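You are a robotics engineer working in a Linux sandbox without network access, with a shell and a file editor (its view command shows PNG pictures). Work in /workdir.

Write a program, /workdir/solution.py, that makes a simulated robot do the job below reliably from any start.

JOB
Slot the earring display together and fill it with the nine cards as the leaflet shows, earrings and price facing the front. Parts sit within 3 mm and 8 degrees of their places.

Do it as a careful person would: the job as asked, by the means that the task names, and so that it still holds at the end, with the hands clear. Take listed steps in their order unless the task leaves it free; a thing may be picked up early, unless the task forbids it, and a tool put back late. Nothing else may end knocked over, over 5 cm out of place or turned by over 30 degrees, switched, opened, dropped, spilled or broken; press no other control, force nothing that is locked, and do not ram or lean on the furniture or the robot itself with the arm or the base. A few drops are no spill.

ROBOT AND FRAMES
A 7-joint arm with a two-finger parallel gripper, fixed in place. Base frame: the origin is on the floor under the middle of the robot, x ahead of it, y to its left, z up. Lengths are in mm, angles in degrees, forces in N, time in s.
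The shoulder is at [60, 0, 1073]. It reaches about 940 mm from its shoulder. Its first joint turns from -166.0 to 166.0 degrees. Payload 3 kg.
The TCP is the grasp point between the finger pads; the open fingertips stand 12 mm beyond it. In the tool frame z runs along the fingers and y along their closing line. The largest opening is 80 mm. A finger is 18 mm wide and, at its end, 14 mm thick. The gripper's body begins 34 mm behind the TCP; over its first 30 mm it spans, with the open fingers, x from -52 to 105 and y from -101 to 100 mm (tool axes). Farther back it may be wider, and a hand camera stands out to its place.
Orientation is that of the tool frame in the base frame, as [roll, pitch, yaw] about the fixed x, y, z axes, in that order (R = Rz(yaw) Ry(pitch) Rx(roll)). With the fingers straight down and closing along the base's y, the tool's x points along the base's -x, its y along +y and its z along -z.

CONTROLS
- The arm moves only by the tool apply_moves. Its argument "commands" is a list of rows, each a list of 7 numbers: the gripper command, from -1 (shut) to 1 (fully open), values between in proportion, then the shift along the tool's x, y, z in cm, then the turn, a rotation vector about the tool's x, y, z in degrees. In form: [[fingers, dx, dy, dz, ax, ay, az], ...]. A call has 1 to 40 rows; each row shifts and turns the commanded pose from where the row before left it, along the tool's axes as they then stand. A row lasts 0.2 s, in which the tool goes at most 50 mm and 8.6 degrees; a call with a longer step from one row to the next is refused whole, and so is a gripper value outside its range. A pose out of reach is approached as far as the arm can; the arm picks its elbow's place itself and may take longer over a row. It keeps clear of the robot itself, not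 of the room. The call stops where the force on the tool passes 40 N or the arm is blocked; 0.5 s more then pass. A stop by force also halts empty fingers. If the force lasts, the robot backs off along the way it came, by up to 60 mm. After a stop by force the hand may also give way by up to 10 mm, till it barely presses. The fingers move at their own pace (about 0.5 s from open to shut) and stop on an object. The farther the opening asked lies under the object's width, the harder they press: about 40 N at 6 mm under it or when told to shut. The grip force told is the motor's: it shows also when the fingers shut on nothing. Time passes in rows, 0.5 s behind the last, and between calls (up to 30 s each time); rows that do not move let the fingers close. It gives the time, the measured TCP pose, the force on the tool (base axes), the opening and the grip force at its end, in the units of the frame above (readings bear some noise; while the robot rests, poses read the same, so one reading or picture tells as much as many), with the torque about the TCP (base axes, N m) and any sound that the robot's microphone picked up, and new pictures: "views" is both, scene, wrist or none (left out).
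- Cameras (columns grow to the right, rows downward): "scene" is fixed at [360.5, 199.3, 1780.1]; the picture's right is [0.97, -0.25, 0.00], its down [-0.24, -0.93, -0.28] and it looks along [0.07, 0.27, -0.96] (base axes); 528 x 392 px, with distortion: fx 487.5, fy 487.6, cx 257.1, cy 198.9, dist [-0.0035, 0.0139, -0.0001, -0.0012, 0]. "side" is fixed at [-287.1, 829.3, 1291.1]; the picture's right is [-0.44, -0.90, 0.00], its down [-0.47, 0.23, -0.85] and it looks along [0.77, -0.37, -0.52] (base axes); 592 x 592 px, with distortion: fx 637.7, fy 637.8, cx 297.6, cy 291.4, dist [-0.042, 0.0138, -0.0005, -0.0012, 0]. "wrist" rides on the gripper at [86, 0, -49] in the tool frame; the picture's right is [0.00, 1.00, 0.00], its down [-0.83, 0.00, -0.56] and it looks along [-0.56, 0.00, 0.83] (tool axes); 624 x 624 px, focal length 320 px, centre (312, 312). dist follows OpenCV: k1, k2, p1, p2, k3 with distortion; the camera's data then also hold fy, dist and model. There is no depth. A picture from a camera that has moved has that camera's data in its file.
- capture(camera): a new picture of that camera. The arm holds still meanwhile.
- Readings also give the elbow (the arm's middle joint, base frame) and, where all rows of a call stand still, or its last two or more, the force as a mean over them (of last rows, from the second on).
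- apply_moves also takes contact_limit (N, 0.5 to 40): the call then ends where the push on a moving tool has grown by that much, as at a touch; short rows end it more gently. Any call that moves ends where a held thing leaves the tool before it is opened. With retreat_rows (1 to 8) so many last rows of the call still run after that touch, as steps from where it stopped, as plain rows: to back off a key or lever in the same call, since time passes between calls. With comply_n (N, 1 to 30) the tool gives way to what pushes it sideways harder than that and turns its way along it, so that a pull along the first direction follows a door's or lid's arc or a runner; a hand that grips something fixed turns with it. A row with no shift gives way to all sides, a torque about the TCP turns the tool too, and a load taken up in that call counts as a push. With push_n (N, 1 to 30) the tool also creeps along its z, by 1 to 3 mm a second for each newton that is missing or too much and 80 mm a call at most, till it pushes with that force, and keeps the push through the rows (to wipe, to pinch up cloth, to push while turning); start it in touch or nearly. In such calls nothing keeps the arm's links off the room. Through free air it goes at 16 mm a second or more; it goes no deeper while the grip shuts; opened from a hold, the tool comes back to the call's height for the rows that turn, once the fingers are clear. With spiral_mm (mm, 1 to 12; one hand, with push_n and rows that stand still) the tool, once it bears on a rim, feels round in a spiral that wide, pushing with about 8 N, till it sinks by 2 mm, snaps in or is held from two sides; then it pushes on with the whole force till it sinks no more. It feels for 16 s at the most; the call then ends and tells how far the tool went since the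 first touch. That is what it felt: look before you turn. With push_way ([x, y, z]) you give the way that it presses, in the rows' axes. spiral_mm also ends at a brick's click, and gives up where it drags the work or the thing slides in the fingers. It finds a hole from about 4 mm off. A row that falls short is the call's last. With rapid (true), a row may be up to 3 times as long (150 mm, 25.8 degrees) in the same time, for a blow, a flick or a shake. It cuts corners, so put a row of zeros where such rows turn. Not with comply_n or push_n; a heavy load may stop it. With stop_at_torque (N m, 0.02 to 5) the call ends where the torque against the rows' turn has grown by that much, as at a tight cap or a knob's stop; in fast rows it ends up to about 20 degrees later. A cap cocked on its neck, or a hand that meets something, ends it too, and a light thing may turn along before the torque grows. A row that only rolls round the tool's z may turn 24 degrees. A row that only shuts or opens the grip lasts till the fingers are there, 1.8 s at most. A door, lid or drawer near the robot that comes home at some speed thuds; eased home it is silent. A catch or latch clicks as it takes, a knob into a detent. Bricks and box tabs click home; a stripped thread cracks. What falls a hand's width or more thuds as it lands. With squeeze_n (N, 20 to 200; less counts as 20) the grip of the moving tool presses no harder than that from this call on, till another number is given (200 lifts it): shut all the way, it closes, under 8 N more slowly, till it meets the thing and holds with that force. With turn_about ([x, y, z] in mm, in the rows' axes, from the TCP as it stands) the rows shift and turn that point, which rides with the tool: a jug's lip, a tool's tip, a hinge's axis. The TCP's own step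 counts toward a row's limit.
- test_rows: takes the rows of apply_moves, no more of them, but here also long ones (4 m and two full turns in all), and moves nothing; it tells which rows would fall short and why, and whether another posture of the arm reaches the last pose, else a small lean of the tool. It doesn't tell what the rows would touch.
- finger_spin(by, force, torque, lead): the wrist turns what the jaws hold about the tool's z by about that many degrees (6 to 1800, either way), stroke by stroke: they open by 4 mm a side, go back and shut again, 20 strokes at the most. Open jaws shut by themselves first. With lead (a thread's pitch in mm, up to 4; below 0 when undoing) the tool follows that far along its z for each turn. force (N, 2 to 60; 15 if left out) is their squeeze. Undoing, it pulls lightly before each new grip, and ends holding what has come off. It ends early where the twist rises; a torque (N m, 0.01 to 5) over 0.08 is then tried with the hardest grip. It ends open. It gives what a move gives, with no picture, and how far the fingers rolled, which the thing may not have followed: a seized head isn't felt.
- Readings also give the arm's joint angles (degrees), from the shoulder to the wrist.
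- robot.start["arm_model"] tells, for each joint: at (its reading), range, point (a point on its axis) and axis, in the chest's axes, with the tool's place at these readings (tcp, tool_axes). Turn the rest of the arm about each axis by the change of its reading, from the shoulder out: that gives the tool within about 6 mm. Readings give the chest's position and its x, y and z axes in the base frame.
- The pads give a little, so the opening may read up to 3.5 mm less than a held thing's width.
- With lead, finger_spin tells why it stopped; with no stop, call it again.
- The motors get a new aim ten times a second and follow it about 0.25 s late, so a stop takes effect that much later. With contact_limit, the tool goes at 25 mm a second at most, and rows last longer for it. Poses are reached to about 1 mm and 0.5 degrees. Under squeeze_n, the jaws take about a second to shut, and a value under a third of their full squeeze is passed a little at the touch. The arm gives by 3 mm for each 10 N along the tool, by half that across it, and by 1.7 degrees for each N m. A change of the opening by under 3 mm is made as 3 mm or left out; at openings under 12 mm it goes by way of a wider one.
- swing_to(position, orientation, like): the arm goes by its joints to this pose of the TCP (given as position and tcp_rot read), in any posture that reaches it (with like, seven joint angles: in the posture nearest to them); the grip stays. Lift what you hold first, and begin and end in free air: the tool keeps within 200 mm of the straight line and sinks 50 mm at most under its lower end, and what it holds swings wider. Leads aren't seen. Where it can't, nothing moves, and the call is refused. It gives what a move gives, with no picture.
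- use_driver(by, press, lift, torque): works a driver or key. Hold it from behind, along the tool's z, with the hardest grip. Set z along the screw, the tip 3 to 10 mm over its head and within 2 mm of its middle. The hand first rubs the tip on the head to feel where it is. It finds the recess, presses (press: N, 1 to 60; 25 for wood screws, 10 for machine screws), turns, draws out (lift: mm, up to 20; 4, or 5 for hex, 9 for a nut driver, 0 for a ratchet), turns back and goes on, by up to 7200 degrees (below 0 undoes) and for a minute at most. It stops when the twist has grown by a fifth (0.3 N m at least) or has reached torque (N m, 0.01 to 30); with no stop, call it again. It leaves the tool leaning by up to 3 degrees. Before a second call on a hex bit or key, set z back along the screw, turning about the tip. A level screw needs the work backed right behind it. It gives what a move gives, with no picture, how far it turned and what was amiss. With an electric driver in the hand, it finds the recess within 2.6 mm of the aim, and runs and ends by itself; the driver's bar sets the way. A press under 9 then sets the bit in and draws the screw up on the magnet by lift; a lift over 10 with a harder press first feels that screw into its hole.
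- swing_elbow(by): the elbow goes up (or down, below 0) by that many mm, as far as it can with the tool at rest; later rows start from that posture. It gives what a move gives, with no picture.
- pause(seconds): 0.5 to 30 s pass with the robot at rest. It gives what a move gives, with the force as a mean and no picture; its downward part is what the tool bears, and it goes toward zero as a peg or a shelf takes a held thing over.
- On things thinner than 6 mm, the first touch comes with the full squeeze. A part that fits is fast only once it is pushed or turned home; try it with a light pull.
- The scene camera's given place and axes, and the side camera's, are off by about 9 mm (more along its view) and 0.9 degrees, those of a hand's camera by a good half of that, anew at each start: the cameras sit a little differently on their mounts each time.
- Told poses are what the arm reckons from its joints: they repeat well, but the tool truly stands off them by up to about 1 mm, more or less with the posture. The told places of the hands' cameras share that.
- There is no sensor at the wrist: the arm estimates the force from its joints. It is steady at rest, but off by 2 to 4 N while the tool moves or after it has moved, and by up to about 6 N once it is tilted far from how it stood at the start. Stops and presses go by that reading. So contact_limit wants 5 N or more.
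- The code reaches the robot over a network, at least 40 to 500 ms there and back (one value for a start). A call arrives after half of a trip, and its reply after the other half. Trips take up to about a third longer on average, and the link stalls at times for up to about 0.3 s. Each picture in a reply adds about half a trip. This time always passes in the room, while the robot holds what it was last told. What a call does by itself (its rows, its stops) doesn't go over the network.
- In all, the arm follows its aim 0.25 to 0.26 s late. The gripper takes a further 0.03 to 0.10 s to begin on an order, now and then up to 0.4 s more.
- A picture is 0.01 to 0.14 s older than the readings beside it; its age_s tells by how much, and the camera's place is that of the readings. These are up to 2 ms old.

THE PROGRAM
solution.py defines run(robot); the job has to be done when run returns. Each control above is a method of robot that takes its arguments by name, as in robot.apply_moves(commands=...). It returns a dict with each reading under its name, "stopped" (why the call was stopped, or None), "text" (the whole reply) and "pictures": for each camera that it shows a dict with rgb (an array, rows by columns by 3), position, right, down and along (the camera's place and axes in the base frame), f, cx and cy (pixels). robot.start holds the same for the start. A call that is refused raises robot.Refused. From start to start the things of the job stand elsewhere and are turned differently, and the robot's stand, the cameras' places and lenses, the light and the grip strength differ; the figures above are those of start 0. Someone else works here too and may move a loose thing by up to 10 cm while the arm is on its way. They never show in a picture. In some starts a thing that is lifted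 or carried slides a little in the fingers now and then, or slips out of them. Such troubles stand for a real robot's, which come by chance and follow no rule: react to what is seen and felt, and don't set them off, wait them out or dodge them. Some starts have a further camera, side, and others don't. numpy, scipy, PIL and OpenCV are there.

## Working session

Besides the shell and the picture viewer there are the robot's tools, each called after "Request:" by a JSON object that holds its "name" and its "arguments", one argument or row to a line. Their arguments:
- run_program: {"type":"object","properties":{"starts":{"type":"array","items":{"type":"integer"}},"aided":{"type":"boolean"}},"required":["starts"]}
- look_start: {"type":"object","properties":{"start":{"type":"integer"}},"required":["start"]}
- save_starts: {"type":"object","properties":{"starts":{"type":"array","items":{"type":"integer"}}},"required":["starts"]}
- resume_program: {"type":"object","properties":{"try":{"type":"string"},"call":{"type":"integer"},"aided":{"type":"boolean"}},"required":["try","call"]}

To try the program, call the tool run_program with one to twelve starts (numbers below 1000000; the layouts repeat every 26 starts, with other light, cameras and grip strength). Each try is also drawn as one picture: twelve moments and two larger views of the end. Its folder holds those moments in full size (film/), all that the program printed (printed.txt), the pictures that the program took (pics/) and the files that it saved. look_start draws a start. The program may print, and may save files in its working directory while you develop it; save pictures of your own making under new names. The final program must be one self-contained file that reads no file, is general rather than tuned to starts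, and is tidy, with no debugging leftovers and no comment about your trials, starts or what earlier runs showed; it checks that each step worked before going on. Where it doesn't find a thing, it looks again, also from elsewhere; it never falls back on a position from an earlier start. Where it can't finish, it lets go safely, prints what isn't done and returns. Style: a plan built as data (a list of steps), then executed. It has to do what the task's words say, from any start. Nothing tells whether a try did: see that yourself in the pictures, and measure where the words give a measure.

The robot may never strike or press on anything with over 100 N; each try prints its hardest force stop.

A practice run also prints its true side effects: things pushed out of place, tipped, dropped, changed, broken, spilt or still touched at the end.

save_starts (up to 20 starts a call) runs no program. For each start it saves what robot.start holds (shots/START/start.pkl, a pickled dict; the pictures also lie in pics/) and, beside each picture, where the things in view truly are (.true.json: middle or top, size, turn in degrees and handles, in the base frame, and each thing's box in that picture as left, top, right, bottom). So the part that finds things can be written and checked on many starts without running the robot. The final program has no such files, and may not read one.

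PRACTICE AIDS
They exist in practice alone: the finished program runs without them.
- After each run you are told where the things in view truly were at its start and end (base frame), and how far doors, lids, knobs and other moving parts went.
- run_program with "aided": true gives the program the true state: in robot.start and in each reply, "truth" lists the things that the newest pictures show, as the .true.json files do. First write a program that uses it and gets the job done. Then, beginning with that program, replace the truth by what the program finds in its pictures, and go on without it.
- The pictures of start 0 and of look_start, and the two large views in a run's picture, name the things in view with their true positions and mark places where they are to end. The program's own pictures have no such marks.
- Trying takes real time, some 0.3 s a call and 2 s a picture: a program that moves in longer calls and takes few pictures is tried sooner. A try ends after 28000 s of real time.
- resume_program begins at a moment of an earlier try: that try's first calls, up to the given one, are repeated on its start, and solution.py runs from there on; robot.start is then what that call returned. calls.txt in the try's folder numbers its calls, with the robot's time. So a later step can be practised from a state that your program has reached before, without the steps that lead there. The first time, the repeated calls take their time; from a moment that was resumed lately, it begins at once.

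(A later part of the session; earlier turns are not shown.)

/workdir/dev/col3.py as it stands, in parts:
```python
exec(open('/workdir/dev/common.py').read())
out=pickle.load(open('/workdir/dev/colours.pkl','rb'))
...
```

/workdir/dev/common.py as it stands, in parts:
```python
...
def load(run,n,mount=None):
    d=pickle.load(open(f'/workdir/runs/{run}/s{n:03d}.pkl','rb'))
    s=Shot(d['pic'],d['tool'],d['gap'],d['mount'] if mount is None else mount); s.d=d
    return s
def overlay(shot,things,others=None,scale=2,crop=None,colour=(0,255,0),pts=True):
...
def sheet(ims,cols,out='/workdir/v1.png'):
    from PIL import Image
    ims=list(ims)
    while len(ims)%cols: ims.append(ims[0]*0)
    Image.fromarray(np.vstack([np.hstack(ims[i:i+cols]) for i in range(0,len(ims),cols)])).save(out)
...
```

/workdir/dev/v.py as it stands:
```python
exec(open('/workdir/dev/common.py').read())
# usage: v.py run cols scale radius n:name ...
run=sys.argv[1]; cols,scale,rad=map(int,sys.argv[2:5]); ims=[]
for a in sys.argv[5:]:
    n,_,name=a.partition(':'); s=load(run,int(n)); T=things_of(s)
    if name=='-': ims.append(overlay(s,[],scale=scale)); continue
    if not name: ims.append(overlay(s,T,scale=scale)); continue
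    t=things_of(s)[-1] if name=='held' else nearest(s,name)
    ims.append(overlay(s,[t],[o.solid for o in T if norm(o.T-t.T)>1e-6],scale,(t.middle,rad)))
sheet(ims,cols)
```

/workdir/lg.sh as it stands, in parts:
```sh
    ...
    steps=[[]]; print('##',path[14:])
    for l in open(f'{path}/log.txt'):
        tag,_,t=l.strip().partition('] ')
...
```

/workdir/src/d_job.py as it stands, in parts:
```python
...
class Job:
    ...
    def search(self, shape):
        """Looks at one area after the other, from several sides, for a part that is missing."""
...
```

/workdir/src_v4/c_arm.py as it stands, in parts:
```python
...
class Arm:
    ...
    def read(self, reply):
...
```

Request:
{"name": "run_program", "arguments": {
  "starts": [29,31,32,33,34,30,0,1],
  "aided": true
}}

```text
start 29: the program crashed; ended at 348 s after 170 calls; force stops 0; side effects: none; picture: runs/020_start29/film.png
truly, at the start (base frame, mm): stepped side middle [324.0, 755.0, 805.0], turned -135.0 degrees; stepped side middle [356.0, 787.0, 805.0], turned -135.0 degrees; slotted rail middle [227.0, 654.0, 769.0], turned -44.0 degrees; pink display card middle [618.0, 378.0, 795.0], turned -45.0 degrees; teal display card middle [671.0, 325.0, 795.0], turned -45.0 degrees; black display card middle [725.0, 271.0, 795.0], turned -45.0 degrees; slotted rail middle [259.0, 686.0, 769.0], turned -46.0 degrees; teal display card middle [707.0, 360.0, 795.0], turned -45.0 degrees; black display card middle [760.0, 307.0, 795.0], turned -45.0 degrees; pink display card middle [653.0, 414.0, 795.0], turned -45.0 degrees; slotted rail middle [290.0, 718.0, 769.0], turned -45.0 degrees; black display card middle [795.0, 342.0, 795.0], turned -45.0 degrees; pink display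 card middle [688.0, 449.0, 795.0], turned -45.0 degrees; teal display card middle [742.0, 396.0, 795.0], turned -45.0 degrees; price plaque middle [638.0, 292.0, 776.0], turned -45.0 degrees; ring cone middle [575.0, 366.0, 784.0], turned -96.0 degrees
truly, at the end (base frame, mm): stepped side middle [432.0, 598.0, 809.0], turned -44.0 degrees; stepped side middle [323.0, 756.0, 805.0], turned -134.0 degrees; slotted rail middle [496.0, 535.0, 806.0], turned -44.0 degrees; pink display card middle [617.0, 378.0, 795.0], turned -45.0 degrees; teal display card middle [671.0, 324.0, 795.0], turned -45.0 degrees; black display card middle [724.0, 271.0, 795.0], turned -45.0 degrees; slotted rail middle [259.0, 686.0, 769.0], turned -46.0 degrees; teal display card middle [706.0, 360.0, 795.0], turned -45.0 degrees; black display card middle [759.0, 306.0, 795.0], turned -45.0 degrees; pink display card middle [652.0, 413.0, 795.0], turned -45.0 degrees; slotted rail middle [291.0, 718.0, 769.0], turned -45.0 degrees; black display card middle [795.0, 341.0, 795.0], turned -45.0 degrees; pink display card middle [688.0, 448.0, 795.0], turned -45.0 degrees; teal display card middle [741.0, 395.0, 795.0], turned -45.0 degrees; price plaque middle [438.0, 476.0, 780.0], turned -45.0 degrees; ring cone middle [575.0, 366.0, 784.0], turned -96.0 degrees
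Traceback (most recent call last):
  File "solution.py", line 1540, in run
    try: job.attempt(step)
         ~~~~~~~~~~~^^^^^^
  File "solution.py", line 1527, in _named
    _now[0]=step.name; return _attempt(self,step)
                              ~~~~~~~~^^^^^^^^^^^
  File "solution.py", line 1392, in attempt
    part, grasp, spot = self.choose(shape, self.seat(step))
                                           ~~~~~~~~~^^^^^^
  File "solution.py", line 990, in seat
    return Spot(self.placed[step.support], step.seat, step.depth)
                ~~~~~~~~~~~^^^^^^^^^^^^^^
KeyError: 'front rail'

start 31: the program crashed; ended at 717 s after 306 calls; force stops 0; side effects: none; picture: runs/020_start31/film.png
truly, at the start (base frame, mm): stepped side middle [395.0, 614.0, 805.0], turned -135.0 degrees; stepped side middle [426.0, 646.0, 805.0], turned -135.0 degrees; slotted rail middle [298.0, 513.0, 769.0], turned -44.0 degrees; pink display card middle [689.0, 237.0, 795.0], turned -45.0 degrees; teal display card middle [742.0, 183.0, 795.0], turned -45.0 degrees; black display card middle [795.0, 130.0, 795.0], turned -45.0 degrees; slotted rail middle [330.0, 544.0, 769.0], turned -46.0 degrees; teal display card middle [777.0, 219.0, 795.0], turned -45.0 degrees; black display card middle [831.0, 165.0, 795.0], turned -45.0 degrees; pink display card middle [724.0, 272.0, 795.0], turned -45.0 degrees; slotted rail middle [361.0, 576.0, 769.0], turned -45.0 degrees; black display card middle [866.0, 201.0, 795.0], turned -45.0 degrees; pink display card middle [759.0, 308.0, 795.0], turned -45.0 degrees; teal display card middle [813.0, 254.0, 795.0], turned -45.0 degrees; price plaque middle [709.0, 151.0, 776.0], turned -45.0 degrees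; ring cone middle [550.0, 212.0, 784.0], turned 28.0 degrees
truly, at the end (base frame, mm): stepped side middle [502.0, 459.0, 809.0], turned -45.0 degrees; stepped side middle [629.0, 331.0, 809.0], turned -45.0 degrees; slotted rail middle [536.0, 365.0, 794.0], turned -45.0 degrees; pink display card middle [528.0, 316.0, 800.0], turned -44.0 degrees; teal display card middle [533.0, 362.0, 830.0], turned -45.0 degrees; black display card middle [582.0, 313.0, 830.0], turned -45.0 degrees; slotted rail middle [565.0, 393.0, 824.0], turned -45.0 degrees; teal display card middle [629.0, 407.0, 776.0], turned -45.0 degrees; black display card middle [562.0, 390.0, 860.0], turned -45.0 degrees; pink display card middle [612.0, 340.0, 860.0], turned -45.0 degrees; slotted rail middle [361.0, 576.0, 769.0], turned -45.0 degrees; black display card middle [865.0, 199.0, 795.0], turned -45.0 degrees; pink display card middle [758.0, 306.0, 795.0], turned -45.0 degrees; teal display card middle [812.0, 253.0, 795.0], turned -45.0 degrees; price plaque middle [505.0, 336.0, 780.0], turned -45.0 degrees; ring cone middle [550.0, 212.0, 784.0], turned 28.0 degrees
Traceback (most recent call last):
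  File "solution.py", line 1540, in run
    try: job.attempt(step)
         ~~~~~~~~~~~^^^^^^
  File "solution.py", line 1527, in _named
    _now[0]=step.name; return _attempt(self,step)
                              ~~~~~~~~^^^^^^^^^^^
  File "solution.py", line 1392, in attempt
    part, grasp, spot = self.choose(shape, self.seat(step))
                                           ~~~~~~~~~^^^^^^
  File "solution.py", line 990, in seat
    return Spot(self.placed[step.support], step.seat, step.depth)
                ~~~~~~~~~~~^^^^^^^^^^^^^^
KeyError: 'top rail'

start 32: the program ran to its end; ended at 671 s after 359 calls; force stops 0; side effects: none; picture: runs/020_start32/film.png
truly, at the start (base frame, mm): stepped side middle [394.0, 685.0, 805.0], turned -135.0 degrees; stepped side middle [426.0, 716.0, 805.0], turned -135.0 degrees; slotted rail middle [298.0, 583.0, 769.0], turned -44.0 degrees; pink display card middle [688.0, 308.0, 795.0], turned -45.0 degrees; teal display card middle [742.0, 254.0, 795.0], turned -45.0 degrees; black display card middle [795.0, 201.0, 795.0], turned -45.0 degrees; slotted rail middle [329.0, 615.0, 769.0], turned -46.0 degrees; teal display card middle [777.0, 290.0, 795.0], turned -45.0 degrees; black display card middle [831.0, 236.0, 795.0], turned -45.0 degrees; pink display card middle [724.0, 343.0, 795.0], turned -45.0 degrees; slotted rail middle [361.0, 647.0, 769.0], turned -45.0 degrees; black display card middle [866.0, 271.0, 795.0], turned -45.0 degrees; pink display card middle [759.0, 378.0, 795.0], turned -45.0 degrees; teal display card middle [813.0, 325.0, 795.0], turned -45.0 degrees; price plaque middle [709.0, 221.0, 776.0], turned -45.0 degrees; ring cone middle [575.0, 268.0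, 784.0], turned -144.0 degrees
truly, at the end (base frame, mm): stepped side middle [501.0, 530.0, 809.0], turned -45.0 degrees; stepped side middle [629.0, 402.0, 809.0], turned -45.0 degrees; slotted rail middle [536.0, 436.0, 794.0], turned -45.0 degrees; pink display card middle [484.0, 482.0, 830.0], turned -45.0 degrees; teal display card middle [532.0, 434.0, 830.0], turned -45.0 degrees; black display card middle [660.0, 274.0, 767.0], turned -44.0 degrees; slotted rail middle [564.0, 465.0, 824.0], turned -45.0 degrees; teal display card middle [780.0, 293.0, 795.0], turned -45.0 degrees; black display card middle [834.0, 232.0, 799.0], turned -44.0 degrees; pink display card middle [655.0, 341.0, 769.0], turned -43.0 degrees; slotted rail middle [593.0, 493.0, 854.0], turned -45.0 degrees; black display card middle [866.0, 271.0, 795.0], turned -45.0 degrees; pink display card middle [589.0, 490.0, 890.0], turned -45.0 degrees; teal display card middle [638.0, 441.0, 890.0], turned -45.0 degrees; price plaque middle [506.0, 407.0, 780.0], turned -45.0 degrees; ring cone middle [575.0, 268.0, 784.0], turned -144.0 degrees

start 33: the program ran to its end; ended at 901 s after 513 calls; force stops 1, the hardest at 42 N; side effects: none; picture: runs/020_start33/film.png
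truly, at the start (base frame, mm): stepped side middle [253.0, 755.0, 805.0], turned -135.0 degrees; stepped side middle [285.0, 787.0, 805.0], turned -135.0 degrees; slotted rail middle [156.0, 654.0, 769.0], turned -44.0 degrees; pink display card middle [547.0, 378.0, 795.0], turned -45.0 degrees; teal display card middle [601.0, 325.0, 795.0], turned -45.0 degrees; black display card middle [654.0, 271.0, 795.0], turned -45.0 degrees; slotted rail middle [188.0, 686.0, 769.0], turned -46.0 degrees; teal display card middle [636.0, 360.0, 795.0], turned -45.0 degrees; black display card middle [689.0, 307.0, 795.0], turned -45.0 degrees; pink display card middle [582.0, 414.0, 795.0], turned -45.0 degrees; slotted rail middle [220.0, 718.0, 769.0], turned -45.0 degrees; black display card middle [725.0, 342.0, 795.0], turned -45.0 degrees; pink display card middle [618.0, 449.0, 795.0], turned -45.0 degrees; teal display card middle [671.0, 395.0, 795.0], turned -45.0 degrees; price plaque middle [568.0, 292.0, 776.0], turned -45.0 degrees; ring cone middle [463.0, 327.0, 784.0], turned -86.0 degrees
truly, at the end (base frame, mm): stepped side middle [354.0, 593.0, 809.0], turned -42.0 degrees; stepped side middle [487.0, 472.0, 809.0], turned -42.0 degrees; slotted rail middle [393.0, 502.0, 794.0], turned -42.0 degrees; pink display card middle [496.0, 347.0, 770.0], turned 7.0 degrees; teal display card middle [389.0, 499.0, 830.0], turned -42.0 degrees; black display card middle [602.0, 268.0, 770.0], turned -44.0 degrees; slotted rail middle [419.0, 532.0, 824.0], turned -42.0 degrees; teal display card middle [364.0, 576.0, 860.0], turned -42.0 degrees; black display card middle [544.0, 401.0, 772.0], turned -43.0 degrees; pink display card middle [467.0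, 482.0, 860.0], turned -42.0 degrees; slotted rail middle [446.0, 561.0, 854.0], turned -42.0 degrees; black display card middle [722.0, 338.0, 795.0], turned -45.0 degrees; pink display card middle [622.0, 447.0, 800.0], turned -46.0 degrees; teal display card middle [495.0, 510.0, 890.0], turned -42.0 degrees; price plaque middle [533.0, 290.0, 765.0], turned -45.0 degrees; ring cone middle [456.0, 325.0, 784.0], turned -89.0 degrees

start 34: the program ran to its end; ended at 673 s after 350 calls; force stops 0; side effects: none; picture: runs/020_start34/film.png
truly, at the start (base frame, mm): stepped side middle [324.0, 685.0, 805.0], turned -135.0 degrees; stepped side middle [356.0, 716.0, 805.0], turned -135.0 degrees; slotted rail middle [164.0, 627.0, 769.0], turned -40.0 degrees; pink display card middle [618.0, 308.0, 795.0], turned -45.0 degrees; teal display card middle [671.0, 254.0, 795.0], turned -45.0 degrees; black display card middle [725.0, 201.0, 795.0], turned -45.0 degrees; slotted rail middle [259.0, 615.0, 769.0], turned -46.0 degrees; teal display card middle [707.0, 290.0, 795.0], turned -45.0 degrees; black display card middle [760.0, 236.0, 795.0], turned -45.0 degrees; pink display card middle [653.0, 343.0, 795.0], turned -45.0 degrees; slotted rail middle [290.0, 647.0, 769.0], turned -45.0 degrees; black display card middle [795.0, 271.0, 795.0], turned -45.0 degrees; pink display card middle [688.0, 378.0, 795.0], turned -45.0 degrees; teal display card middle [742.0, 325.0, 795.0], turned -45.0 degrees; price plaque middle [638.0, 221.0, 776.0], turned -45.0 degrees; ring cone middle [527.0, 257.0, 784.0], turned 22.0 degrees
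truly, at the end (base frame, mm): stepped side middle [431.0, 530.0, 809.0], turned -45.0 degrees; stepped side middle [558.0, 402.0, 809.0], turned -45.0 degrees; slotted rail middle [465.0, 437.0, 794.0], turned -45.0 degrees; pink display card middle [416.0, 487.0, 830.0], turned -45.0 degrees; teal display card middle [465.0, 437.0, 830.0], turned -45.0 degrees; black display card middle [511.0, 384.0, 830.0], turned -45.0 degrees; slotted rail middle [493.0, 465.0, 824.0], turned -45.0 degrees; teal display card middle [440.0, 512.0, 860.0], turned -45.0 degrees; black display card middle [645.0, 293.0, 773.0], turned -46.0 degrees; pink display card middle [520.0, 397.0, 853.0], turned -44.0 degrees; slotted rail middle [522.0, 493.0, 854.0], turned -45.0 degrees; black display card middle [794.0, 270.0, 795.0], turned -45.0 degrees; pink display card middle [648.0, 351.0, 773.0], turned 20.0 degrees; teal display card middle [741.0, 323.0, 795.0], turned -45.0 degrees; price plaque middle [435.0, 407.0, 780.0], turned -45.0 degrees; ring cone middle [527.0, 257.0, 784.0], turned 22.0 degrees

start 30: the program ran to its end; ended at 712 s after 401 calls; force stops 0; side effects: none; picture: runs/020_start30/film.png
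truly, at the start (base frame, mm): stepped side middle [359.0, 649.0, 805.0], turned -135.0 degrees; stepped side middle [391.0, 681.0, 805.0], turned -135.0 degrees; slotted rail middle [262.0, 548.0, 769.0], turned -44.0 degrees; pink display card middle [653.0, 272.0, 795.0], turned -45.0 degrees; teal display card middle [707.0, 219.0, 795.0], turned -45.0 degrees; black display card middle [760.0, 165.0, 795.0], turned -45.0 degrees; slotted rail middle [294.0, 580.0, 769.0], turned -46.0 degrees; teal display card middle [742.0, 254.0, 795.0], turned -45.0 degrees; black display card middle [795.0, 201.0, 795.0], turned -45.0 degrees; pink display card middle [689.0, 308.0, 795.0], turned -45.0 degrees; slotted rail middle [326.0, 612.0, 769.0], turned -45.0 degrees; black display card middle [831.0, 236.0, 795.0], turned -45.0 degrees; pink display card middle [724.0, 343.0, 795.0], turned -45.0 degrees; teal display card middle [777.0, 289.0, 795.0], turned -45.0 degrees; price plaque middle [674.0, 186.0, 776.0], turned -45.0 degrees; ring cone middle [593.0, 180.0, 784.0], turned 168.0 degrees
truly, at the end (base frame, mm): stepped side middle [467.0, 495.0, 809.0], turned -45.0 degrees; stepped side middle [594.0, 367.0, 809.0], turned -45.0 degrees; slotted rail middle [501.0, 401.0, 794.0], turned -45.0 degrees; pink display card middle [600.0, 280.0, 767.0], turned -13.0 degrees; teal display card middle [498.0, 399.0, 830.0], turned -45.0 degrees; black display card middle [548.0, 348.0, 830.0], turned -45.0 degrees; slotted rail middle [529.0, 430.0, 824.0], turned -45.0 degrees; teal display card middle [531.0, 399.0, 851.0], turned -45.0 degrees; black display card middle [589.0, 430.0, 776.0], turned -40.0 degrees; pink display card middle [666.0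, 284.0, 772.0], turned -45.0 degrees; slotted rail middle [558.0, 458.0, 854.0], turned -45.0 degrees; black display card middle [659.0, 338.0, 770.0], turned -42.0 degrees; pink display card middle [555.0, 455.0, 890.0], turned -45.0 degrees; teal display card middle [605.0, 405.0, 890.0], turned -45.0 degrees; price plaque middle [670.0, 190.0, 780.0], turned -45.0 degrees; ring cone middle [593.0, 180.0, 784.0], turned 168.0 degrees

start 0: the program ran to its end; ended at 665 s after 377 calls; force stops 0; side effects: none; picture: runs/020_start0/film.png
truly, at the start (base frame, mm): stepped side middle [289.0, 720.0, 805.0], turned -135.0 degrees; stepped side middle [320.0, 752.0, 805.0], turned -135.0 degrees; slotted rail middle [192.0, 619.0, 769.0], turned -44.0 degrees; pink display card middle [582.0, 343.0, 795.0], turned -45.0 degrees; teal display card middle [636.0, 289.0, 795.0], turned -45.0 degrees; black display card middle [689.0, 236.0, 795.0], turned -45.0 degrees; slotted rail middle [223.0, 651.0, 769.0], turned -46.0 degrees; teal display card middle [671.0, 325.0, 795.0], turned -45.0 degrees; black display card middle [725.0, 271.0, 795.0], turned -45.0 degrees; pink display card middle [618.0, 378.0, 795.0], turned -45.0 degrees; slotted rail middle [255.0, 682.0, 769.0], turned -45.0 degrees; black display card middle [760.0, 307.0, 795.0], turned -45.0 degrees; pink display card middle [653.0, 414.0, 795.0], turned -45.0 degrees; teal display card middle [707.0, 360.0, 795.0], turned -45.0 degrees; price plaque middle [603.0, 257.0, 776.0], turned -45.0 degrees; ring cone middle [448.0, 322.0, 784.0], turned 126.0 degrees
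truly, at the end (base frame, mm): stepped side middle [396.0, 565.0, 809.0], turned -45.0 degrees; stepped side middle [522.0, 437.0, 809.0], turned -45.0 degrees; slotted rail middle [430.0, 471.0, 794.0], turned -45.0 degrees; pink display card middle [377.0, 518.0, 830.0], turned -45.0 degrees; teal display card middle [427.0, 468.0, 830.0], turned -45.0 degrees; black display card middle [634.0, 241.0, 770.0], turned -37.0 degrees; slotted rail middle [458.0, 500.0, 824.0], turned -45.0 degrees; teal display card middle [610.0, 334.0, 772.0], turned -45.0 degrees; black display card middle [503.0, 454.0, 870.0], turned -45.0 degrees; pink display card middle [504.0, 447.0, 860.0], turned -45.0 degrees; slotted rail middle [487.0, 528.0, 854.0], turned -45.0 degrees; black display card middle [757.0, 305.0, 795.0], turned -45.0 degrees; pink display card middle [484.0, 524.0, 890.0], turned -45.0 degrees; teal display card middle [632.0, 354.0, 775.0], turned -10.0 degrees; price plaque middle [400.0, 442.0, 780.0], turned -45.0 degrees; ring cone middle [446.0, 321.0, 784.0], turned 126.0 degrees

start 1: the program ran to its end; ended at 629 s after 349 calls; force stops 0; side effects: none; picture: runs/020_start1/film.png
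truly, at the start (base frame, mm): stepped side middle [253.0, 755.0, 805.0], turned -135.0 degrees; stepped side middle [285.0, 787.0, 805.0], turned -135.0 degrees; slotted rail middle [156.0, 654.0, 769.0], turned -44.0 degrees; pink display card middle [547.0, 378.0, 795.0], turned -45.0 degrees; teal display card middle [600.0, 325.0, 795.0], turned -45.0 degrees; black display card middle [654.0, 271.0, 795.0], turned -45.0 degrees; slotted rail middle [188.0, 686.0, 769.0], turned -46.0 degrees; teal display card middle [636.0, 360.0, 795.0], turned -45.0 degrees; black display card middle [689.0, 307.0, 795.0], turned -45.0 degrees; pink display card middle [582.0, 414.0, 795.0], turned -45.0 degrees; slotted rail middle [220.0, 718.0, 769.0], turned -45.0 degrees; black display card middle [725.0, 342.0, 795.0], turned -45.0 degrees; pink display card middle [618.0, 449.0, 795.0], turned -45.0 degrees; teal display card middle [671.0, 396.0, 795.0], turned -45.0 degrees; price plaque middle [568.0, 292.0, 776.0], turned -45.0 degrees; ring cone middle [493.0, 288.0, 784.0], turned 140.0 degrees
truly, at the end (base frame, mm): stepped side middle [360.0, 600.0, 809.0], turned -45.0 degrees; stepped side middle [487.0, 472.0, 809.0], turned -45.0 degrees; slotted rail middle [394.0, 506.0, 794.0], turned -45.0 degrees; pink display card middle [342.0, 552.0, 830.0], turned -45.0 degrees; teal display card middle [391.0, 504.0, 830.0], turned -45.0 degrees; black display card middle [441.0, 453.0, 830.0], turned -45.0 degrees; slotted rail middle [422.0, 535.0, 824.0], turned -45.0 degrees; teal display card middle [577.0, 373.0, 776.0], turned -46.0 degrees; black display card middle [598.0, 376.0, 778.0], turned -33.0 degrees; pink display card middle [546.0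, 395.0, 773.0], turned 44.0 degrees; slotted rail middle [450.0, 563.0, 854.0], turned -45.0 degrees; black display card middle [723.0, 340.0, 795.0], turned -45.0 degrees; pink display card middle [616.0, 447.0, 795.0], turned -45.0 degrees; teal display card middle [563.0, 435.0, 773.0], turned -47.0 degrees; price plaque middle [365.0, 477.0, 780.0], turned -45.0 degrees; ring cone middle [492.0, 287.0, 784.0], turned 140.0 degrees
```

```bash
cd /workdir && grep -h "MISHAP\|DROP\|reply" runs/020_start{29,31,33}/log.txt | grep -v "thud\|slipped out" | cut -c1-170; cat > dev/land.py <<'EOF'
exec(open('/workdir/dev/common.py').read())
import re
ims=[]
for path in sorted(glob.glob('/workdir/runs/'+sys.argv[1])):
    run=os.path.basename(path)
    ph=[l for l in open(path+'/log.txt') if 'PHOTO' in l]
    if not ph: continue
    n=int(re.search(r's(\d+)',ph[-1]).group(1)); s=load(run,n)
    im=overlay(s,[],scale=1); cv2.putText(im,run[4:]+' s%d'%n,(5,20),0,0.6,(255,0,0),2); ims.append(im[130:624])
sheet(ims,3)
EOF
python3 dev/land.py '020_*'
```

```text
[s35 c129] MISHAP no rail can be taken
[s38 c139]    reply: stopped in row 4: the held thing left the tool; the commanded pose is now the measured one [] gap 0.00 F (0.6 0.1 -1.4)
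[s49 c182] DROP pink card of the front row 0.64 (8.5 -20.1 99.6)
[s67 c256] DROP pink card of the middle row 0.95 (69.8 13.3 95.2)
[s71 c271] DROP teal card of the middle row 0.72 (30.5 22.6 119.0)
[s19 c103]    reply: stopped in row 4: the force on the tool passed its limit at 42 N (the readings are from after the stop); the commanded pose is now the measured one [
[s54 c297] DROP plaque 0.27 (223.1 -66.1 78.9)
[s59 c313] DROP pink card of the front row 0.46 (118.9 -18.2 99.6)
[s74 c378] DROP black card of the front row 0.33 (306.1 -23.5 130.0)
[s95 c448] MISHAP the black card is not where it was
[s100 c463] DROP pink card of the top row 0.40 (181.3 81.7 130.6)
[s115 c511] DROP black card of the top row 0.50 (179.5 37.1 189.8)
```

View /workdir/v1.png

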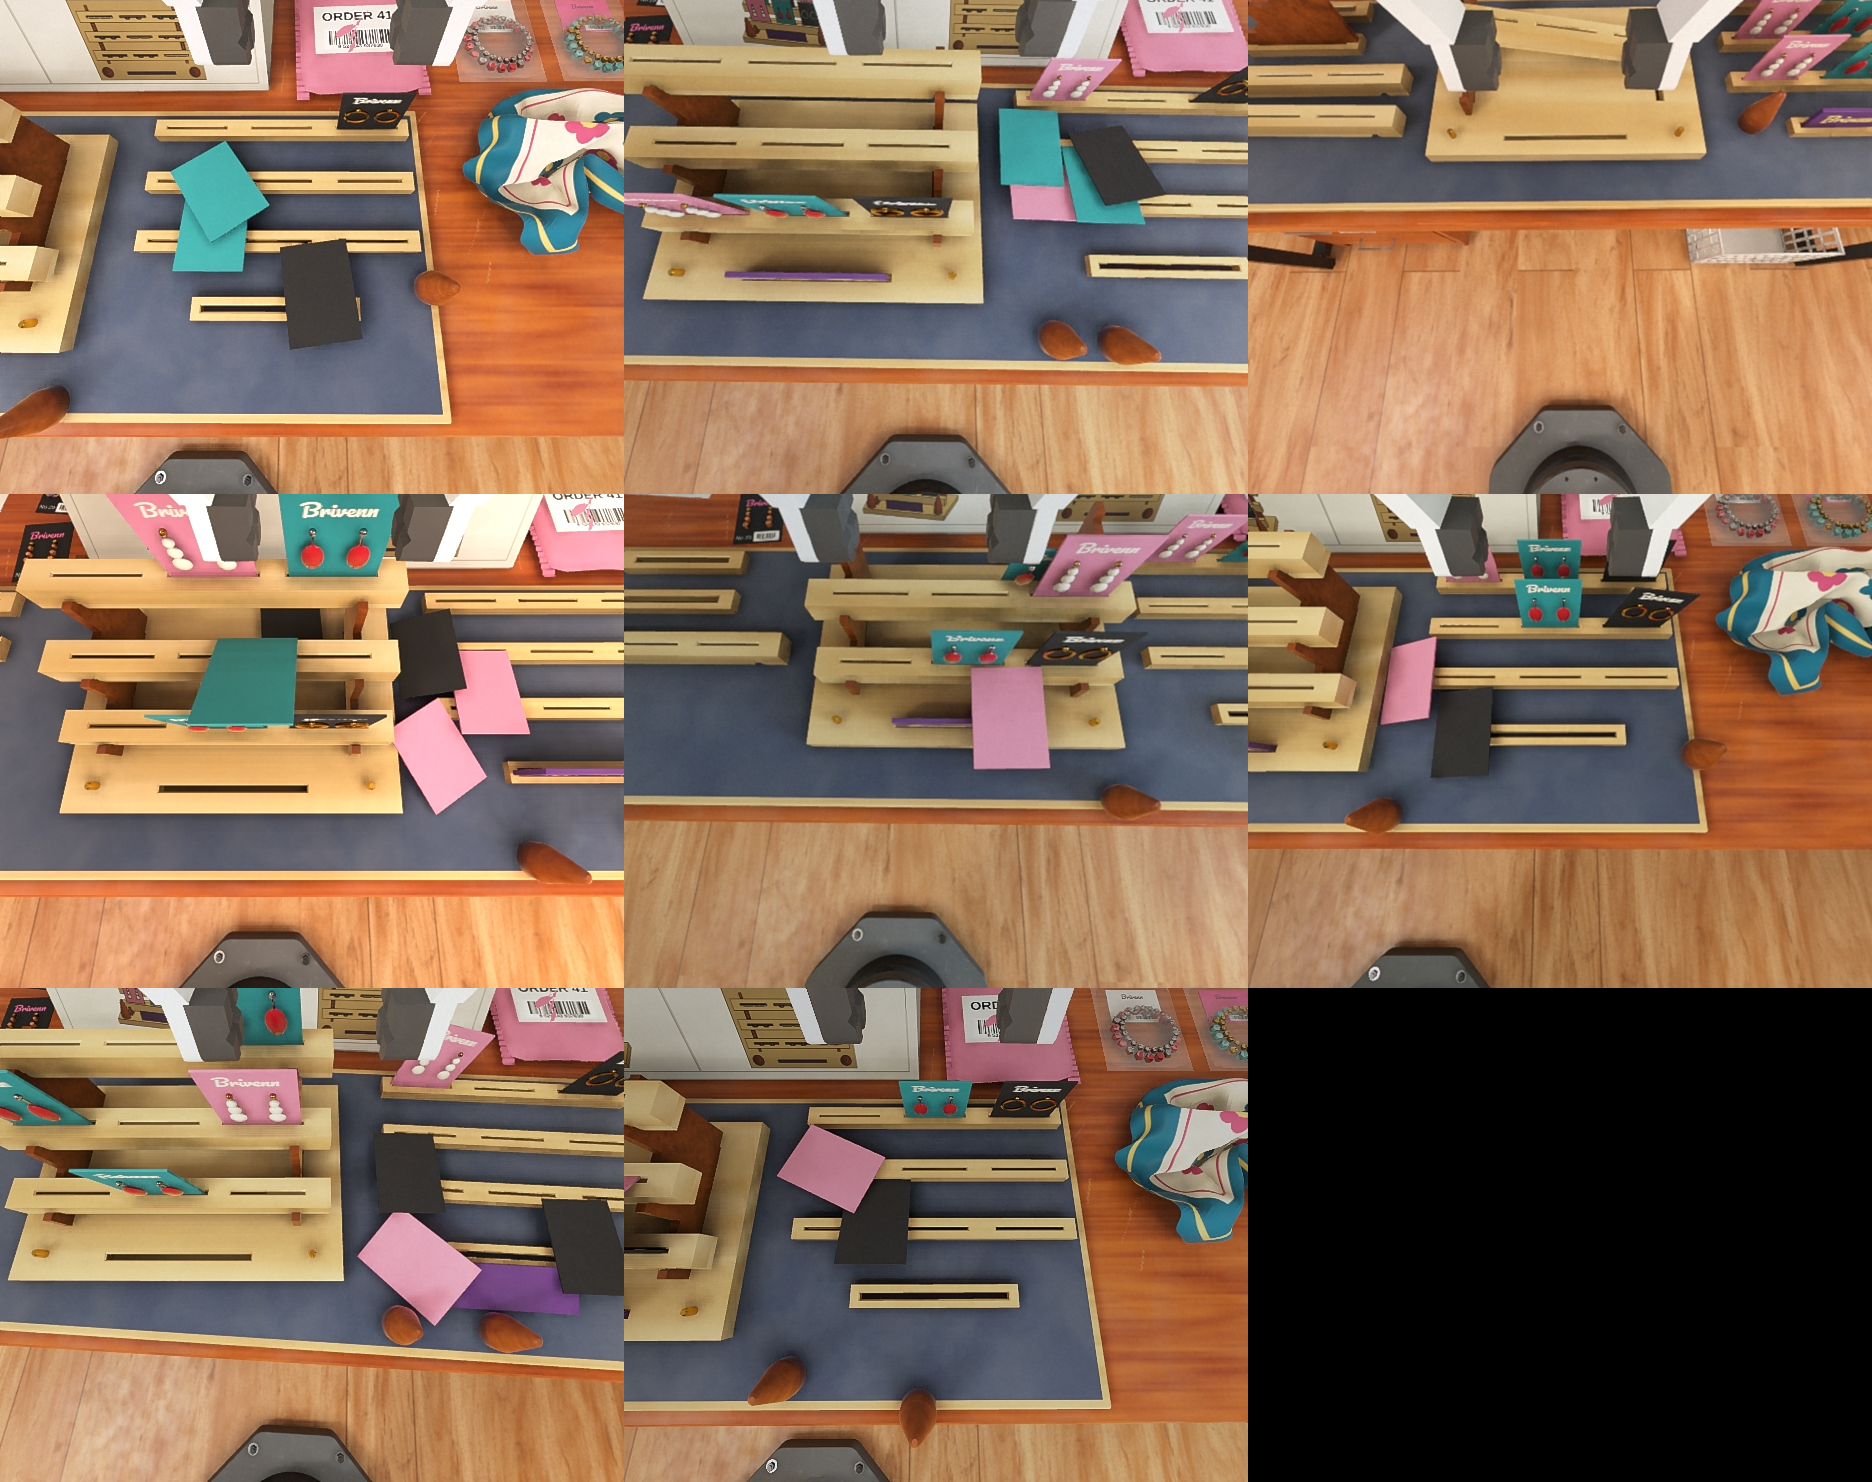

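```bash
cd /workdir && sed -n '20,75p' runs/020_start29/log.txt | cut -c1-140; echo; sed -n '20,75p' runs/020_start33/log.txt | cut -c1-140
```

```text
[s8 c18] == left side
[s8 c18] grasp (30.0 -0.0 74.0) 0.33
[s10 c22] look (-275.2 50.9 0.2) (0.6 -0.0 0.3) 0.94
[s10 c27] grip 5.90 (-0.3 -0.4 0.1)
[s11 c29] in hand (-0.2 0.7 -0.2) (-0.0 0.1 0.1) 0.86 0.86
[s12 c31] in hand (-0.0 -1.2 0.0) (0.2 0.1 -0.1) 0.79 0.79
[s12 c31] track (-0.0 0.1 -0.5) (0.1 0.0 -0.0) 0.99
[s12 c36] in (0.0 0.0) (-0.4 0.2 3.4)
[s12 c39] home 0 -0.68 (0.5 0.3 0.1)
[s13 c42] track (-0.0 0.6 -0.7) (0.1 0.0 -0.1) 1.00
[s15 c46] look (-90.5 15.1 3.3) (0.2 -0.4 0.2) 0.82
[s15 c46] check 0.91 0.47 0.82
[s15 c46] == right side
[s15 c46] grasp (46.5 -0.0 83.4) 24.99
[s17 c50] look (-275.1 94.2 -0.1) (0.2 -0.1 -0.0) 0.89
[s17 c54] grip 5.90 (-0.4 -0.2 -0.3)
[s18 c56] in hand (-0.1 -1.4 -0.2) (-0.2 0.0 -1.6) 0.96 0.96
[s19 c58] in hand (-0.0 -0.1 -0.0) (0.1 0.0 -0.0) 1.00 1.00
[s19 c58] track (-0.0 0.0 0.0) (0.0 0.0 0.0) 0.00
[s19 c66] in (0.0 0.0) (0.2 -0.7 4.0)
[s19 c69] home 0 0.34 (-0.3 -0.3 -0.1)
[s19 c71] stopover (-275.2 50.9 0.2) (0.0 0.0 1.0)
[s19 c71] == front rail
[s19 c71] grasp (0.0 -0.0 16.0) 0.04
[s21 c75] look (-271.3 -90.8 0.6) (-0.1 -0.1 0.1) 0.95
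[s21 c81] grip 21.40 (-0.3 0.0 -0.0)
[s22 c83] in hand (0.1 0.3 -0.4) (-1.3 -0.1 -0.1) 0.85 0.85
[s23 c85] in hand (0.0 -0.1 -0.4) (-0.3 0.0 -0.0) 0.80 0.80
[s23 c85] track (-0.7 -0.3 0.1) (-0.0 -0.1 0.0) 0.99
[s23 c89] in (0.0 0.0) (1.0 0.0 4.7)
[s23 c90] home 0 1.00 (0.4 0.4 -4.0)
[s24 c93] track (-0.1 0.0 -0.1) (0.0 -0.1 0.0) 0.99
[s26 c97] look (-0.5 -26.2 20.7) (0.3 2.8 0.1) 0.96
[s26 c97] check 4.31 2.80 0.96
[s26 c97] == middle rail
[s26 c97] grasp (0.0 -0.0 16.0) 2.80
[s28 c101] look (-0.4 -26.3 20.5) (-0.0 0.2 0.0) 0.98
[s28 c105] grip 21.40 (-0.7 -0.1 0.4)
[s29 c107] in hand (0.1 0.3 -0.3) (-0.3 -0.2 0.1) 0.83 0.83
[s30 c109] in hand (0.0 0.3 -0.9) (-0.6 -0.0 0.0) 0.84 0.84
[s30 c109] track (0.2 0.1 -0.2) (0.1 -0.1 -0.0) 0.98
[s30 c117] in (0.0 0.0) (0.3 -0.2 4.6)
[s30 c118] home 0 0.33 (0.5 0.2 -2.9)
[s31 c121] track (0.4 -0.0 -0.2) (0.0 -0.1 -0.0) 0.99
[s33 c125] look (1.2 13.1 53.2) (-1.3 0.3 0.0) 0.58
[s34 c127] look (-2.1 15.1 48.7) (-1.8 2.7 1.7) 0.60
[s35 c129] look (0.3 15.3 48.5) (-1.3 2.6 1.7) 0.55
[s35 c129] check 6.75 3.33 0.55
[s35 c129] == top rail
[s35 c129] MISHAP no rail can be taken
[s36 c131] PHOTO top rail (-1.1 -74.1 217.4)
[s36 c131] == plaque
[s36 c131] grasp (0.0 -0.0 40.0) 0.25
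[s38 c135] look (274.9 -54.8 0.2) (1.3 0.0 0.2) 0.96
[s38 c140] grip 2.70 (0.5 -0.4 -0.9)
[s39 c142] in hand (-0.2 0.7 -0.0) (0.5 0.1 0.2) 1.00 1.00

[s8 c18] == left side
[s8 c18] grasp (30.0 -0.0 74.0) 0.11
[s10 c22] look (-274.4 51.0 -0.2) (-0.1 -0.1 -0.0) 0.92
[s10 c26] grip 5.90 (-0.2 0.0 0.3)
[s11 c28] in hand (-0.2 0.8 -0.1) (-0.0 0.1 0.3) 0.81 0.81
[s12 c30] in hand (0.1 -0.4 -0.0) (0.2 0.2 -0.0) 0.80 0.80
[s12 c30] track (-0.1 0.5 -0.1) (0.0 -0.1 -0.0) 1.00
[s12 c35] in (0.0 0.0) (0.2 0.4 3.7)
[s12 c38] home 0 0.41 (0.8 0.9 -0.3)
[s13 c41] track (0.0 0.0 -0.2) (0.1 -0.0 -0.0) 1.00
[s15 c46] look (-90.0 15.0 3.4) (-0.1 -0.1 -0.0) 0.91
[s15 c46] check 0.74 0.13 0.91
[s15 c46] == right side
[s15 c46] grasp (31.0 -0.0 73.9) 9.98
[s17 c50] look (-274.1 95.3 -0.2) (-0.0 -0.1 -0.1) 0.91
[s17 c55] grip 5.90 (0.5 -0.1 0.2)
[s18 c57] in hand (0.0 -1.2 -0.2) (-0.1 -0.0 -1.7) 0.86 0.86
[s19 c59] in hand (-0.0 -0.8 0.3) (0.1 0.2 -0.1) 0.85 0.85
[s19 c59] track (-0.0 -0.6 -0.4) (0.0 -0.1 0.0) 1.00
[s19 c67] in (0.0 0.0) (-0.1 0.9 6.2)
[s19 c76] in (0.0 5.5) (0.4 4.4 1.7)
[s19 c79] in (0.0 0.0) (-0.7 -0.5 17.7)
[s19 c82] in (0.0 -1.2) (0.8 -1.5 17.9)
[s19 c85] in (0.0 1.2) (0.3 0.9 17.7)
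[s19 c88] in (0.0 -2.4) (0.9 -2.3 17.8)
[s19 c94] in (0.0 2.4) (0.4 2.7 9.4)
[s19 c103]    reply: stopped in row 4: the force on the tool passed its limit at 42 N (the readings are from after the stop); the commanded 
[s19 c103] in (0.0 -3.6) (3.5 -3.5 17.8)
[s19 c110] in (0.0 3.6) (0.7 3.9 9.4)
[s20 c113] in hand (0.8 -0.6 -7.6) (-0.0 -0.7 -0.5) 0.81 0.81
[s20 c113] track (-1.8 -1.7 -0.5) (-0.1 0.0 1.5) 0.99
[s20 c118] in (0.0 0.0) (0.4 0.6 5.9)
[s20 c121] home 0 -2.31 (1.5 0.2 2.5)
[s21 c124] track (2.8 -1.2 -0.2) (0.0 0.0 1.7) 0.99
[s23 c128] look (90.7 14.3 8.4) (-0.5 0.3 0.1) 0.61
[s24 c130] look (90.0 7.8 9.5) (0.0 5.6 0.5) 0.91
[s24 c130] check 9.38 5.66 0.91
[s24 c130] == front rail
[s24 c130] grasp (0.0 -0.0 16.0) 0.16
[s26 c134] look (-277.7 -81.2 0.2) (0.1 -0.2 -3.1) 0.31
[s27 c136] look (-277.4 -71.0 0.6) (0.4 -0.1 -3.1) 0.96
[s27 c141] grip 21.60 (0.1 0.1 0.3)
[s28 c143] in hand (0.0 0.6 -0.9) (-0.5 0.1 -0.1) 1.00 1.00
[s29 c145] in hand (-0.1 0.1 0.3) (0.2 0.0 0.1) 0.98 0.98
[s29 c145] track (-0.5 0.2 -0.1) (-0.0 -0.1 0.0) 1.00
[s29 c148] in (0.0 0.0) (0.1 0.4 7.8)
[s29 c157] in (0.0 5.5) (-0.3 6.1 10.9)
[s29 c163] in (0.0 0.0) (0.0 0.2 7.7)
[s29 c167] in (0.0 -1.2) (-0.1 -0.7 7.3)
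[s29 c174] in (0.0 1.2) (-0.1 1.7 9.6)
[s29 c181] in (0.0 -2.4) (-0.8 -2.4 8.0)
[s29 c186] in (0.0 2.4) (-0.3 3.3 10.1)
[s29 c190] in (0.0 -3.6) (-0.4 -3.0 7.9)
[s29 c199] in (0.0 3.6) (-0.3 3.9 10.0)
[s30 c202] in hand (-0.1 -0.2 -0.2) (-1.0 0.7 0.8) 0.59 0.59
[s30 c202] track (-0.0 -0.0 -0.1) (-0.0 -0.1 0.0) 1.00
```

```bash
cd /workdir && ./lg.sh 019_start33 "right side" | cut -c1-900; grep -h -A9 "== right side" runs/020_start*/log.txt | grep "in hand\| in (" | cut -c1-90; python3 dev/v.py 020_start33 3 3 105 18:held 19:held 20:held
```

```text
## 019_start33
[s15 c44] == right side grasp (31.0 -0.0 73.9) 9.97 [s17 c48] look (-274.4 94.8 -0.6) (-0.1 -0.0 -0.0) 0.89 grip 5.90 (0.1 0.1 0.4) [s18 c54] in hand (0.2 0.7 0.1) (0.0 0.0 -0.1) 0.77 0.77 0.15 [s19 c56] in hand (0.0 -0.4 -0.4) (0.1 0.1 0.0) 0.78 0.80 -1.11 track (0.2 0.5 -0.2) (-0.0 -0.1 0.0) 1.00 in (0.0 0.0) (0.2 -0.3 4.2) home 0 0.38 (0.5 -0.2 -0.5) track (0.0 0.1 -0.3) (-0.0 -0.1 0.1) 1.00 [s22 c71] look (90.5 14.3 3.4) (-0.1 0.0 -0.0) 0.84 check 1.38 0.09 0.84
[s18 c59] in hand (-0.2 0.3 0.2) (0.1 0.1 -0.0) 0.97 0.97
[s19 c61] in hand (-0.3 -0.2 -0.0) (0.5 -0.0 0.1) 0.85 0.85
[s19 c65] in (0.0 0.0) (0.2 -0.3 4.3)
[s18 c53] in hand (0.1 -0.1 0.1) (-0.0 -0.1 -0.1) 0.92 0.92
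[s19 c55] in hand (-0.1 -0.0 -0.3) (-0.0 -0.1 0.1) 0.96 0.96
[s19 c60] in (0.0 0.0) (-1.0 -0.5 3.1)
[s18 c56] in hand (-0.1 -1.4 -0.2) (-0.2 0.0 -1.6) 0.96 0.96
[s19 c58] in hand (-0.0 -0.1 -0.0) (0.1 0.0 -0.0) 1.00 1.00
[s19 c66] in (0.0 0.0) (0.2 -0.7 4.0)
[s18 c62] in hand (-0.1 0.2 -0.2) (0.3 -0.0 0.3) 0.92 0.92
[s19 c64] in hand (-0.1 0.1 0.0) (-0.3 0.0 -0.5) 0.93 0.93
[s19 c69] in (0.0 0.0) (0.4 0.1 3.7)
[s18 c55] in hand (-0.2 -0.1 -0.1) (0.0 0.0 -0.0) 0.94 0.94
[s19 c57] in hand (-0.2 0.8 -0.3) (-0.1 0.1 0.5) 0.93 0.93
[s19 c63] in (0.0 0.0) (-0.5 -0.5 4.1)
[s18 c60] in hand (-0.1 -0.2 -0.3) (0.1 -0.0 0.2) 0.98 0.98
[s19 c62] in hand (-0.2 1.3 -0.4) (0.1 -0.1 0.2) 0.98 0.98
[s19 c66] in (0.0 0.0) (0.9 -0.1 4.5)
[s18 c57] in hand (0.0 -1.2 -0.2) (-0.1 -0.0 -1.7) 0.86 0.86
[s19 c59] in hand (-0.0 -0.8 0.3) (0.1 0.2 -0.1) 0.85 0.85
[s19 c67] in (0.0 0.0) (-0.1 0.9 6.2)
[s19 c76] in (0.0 5.5) (0.4 4.4 1.7)
[s19 c79] in (0.0 0.0) (-0.7 -0.5 17.7)
[s18 c60] in hand (-0.1 -0.2 -0.2) (0.1 -0.0 -0.1) 0.87 0.87
[s19 c62] in hand (-0.3 -0.5 0.2) (-0.0 0.1 0.0) 0.84 0.84
[s19 c70] in (0.0 0.0) (0.1 -0.3 3.5)
```

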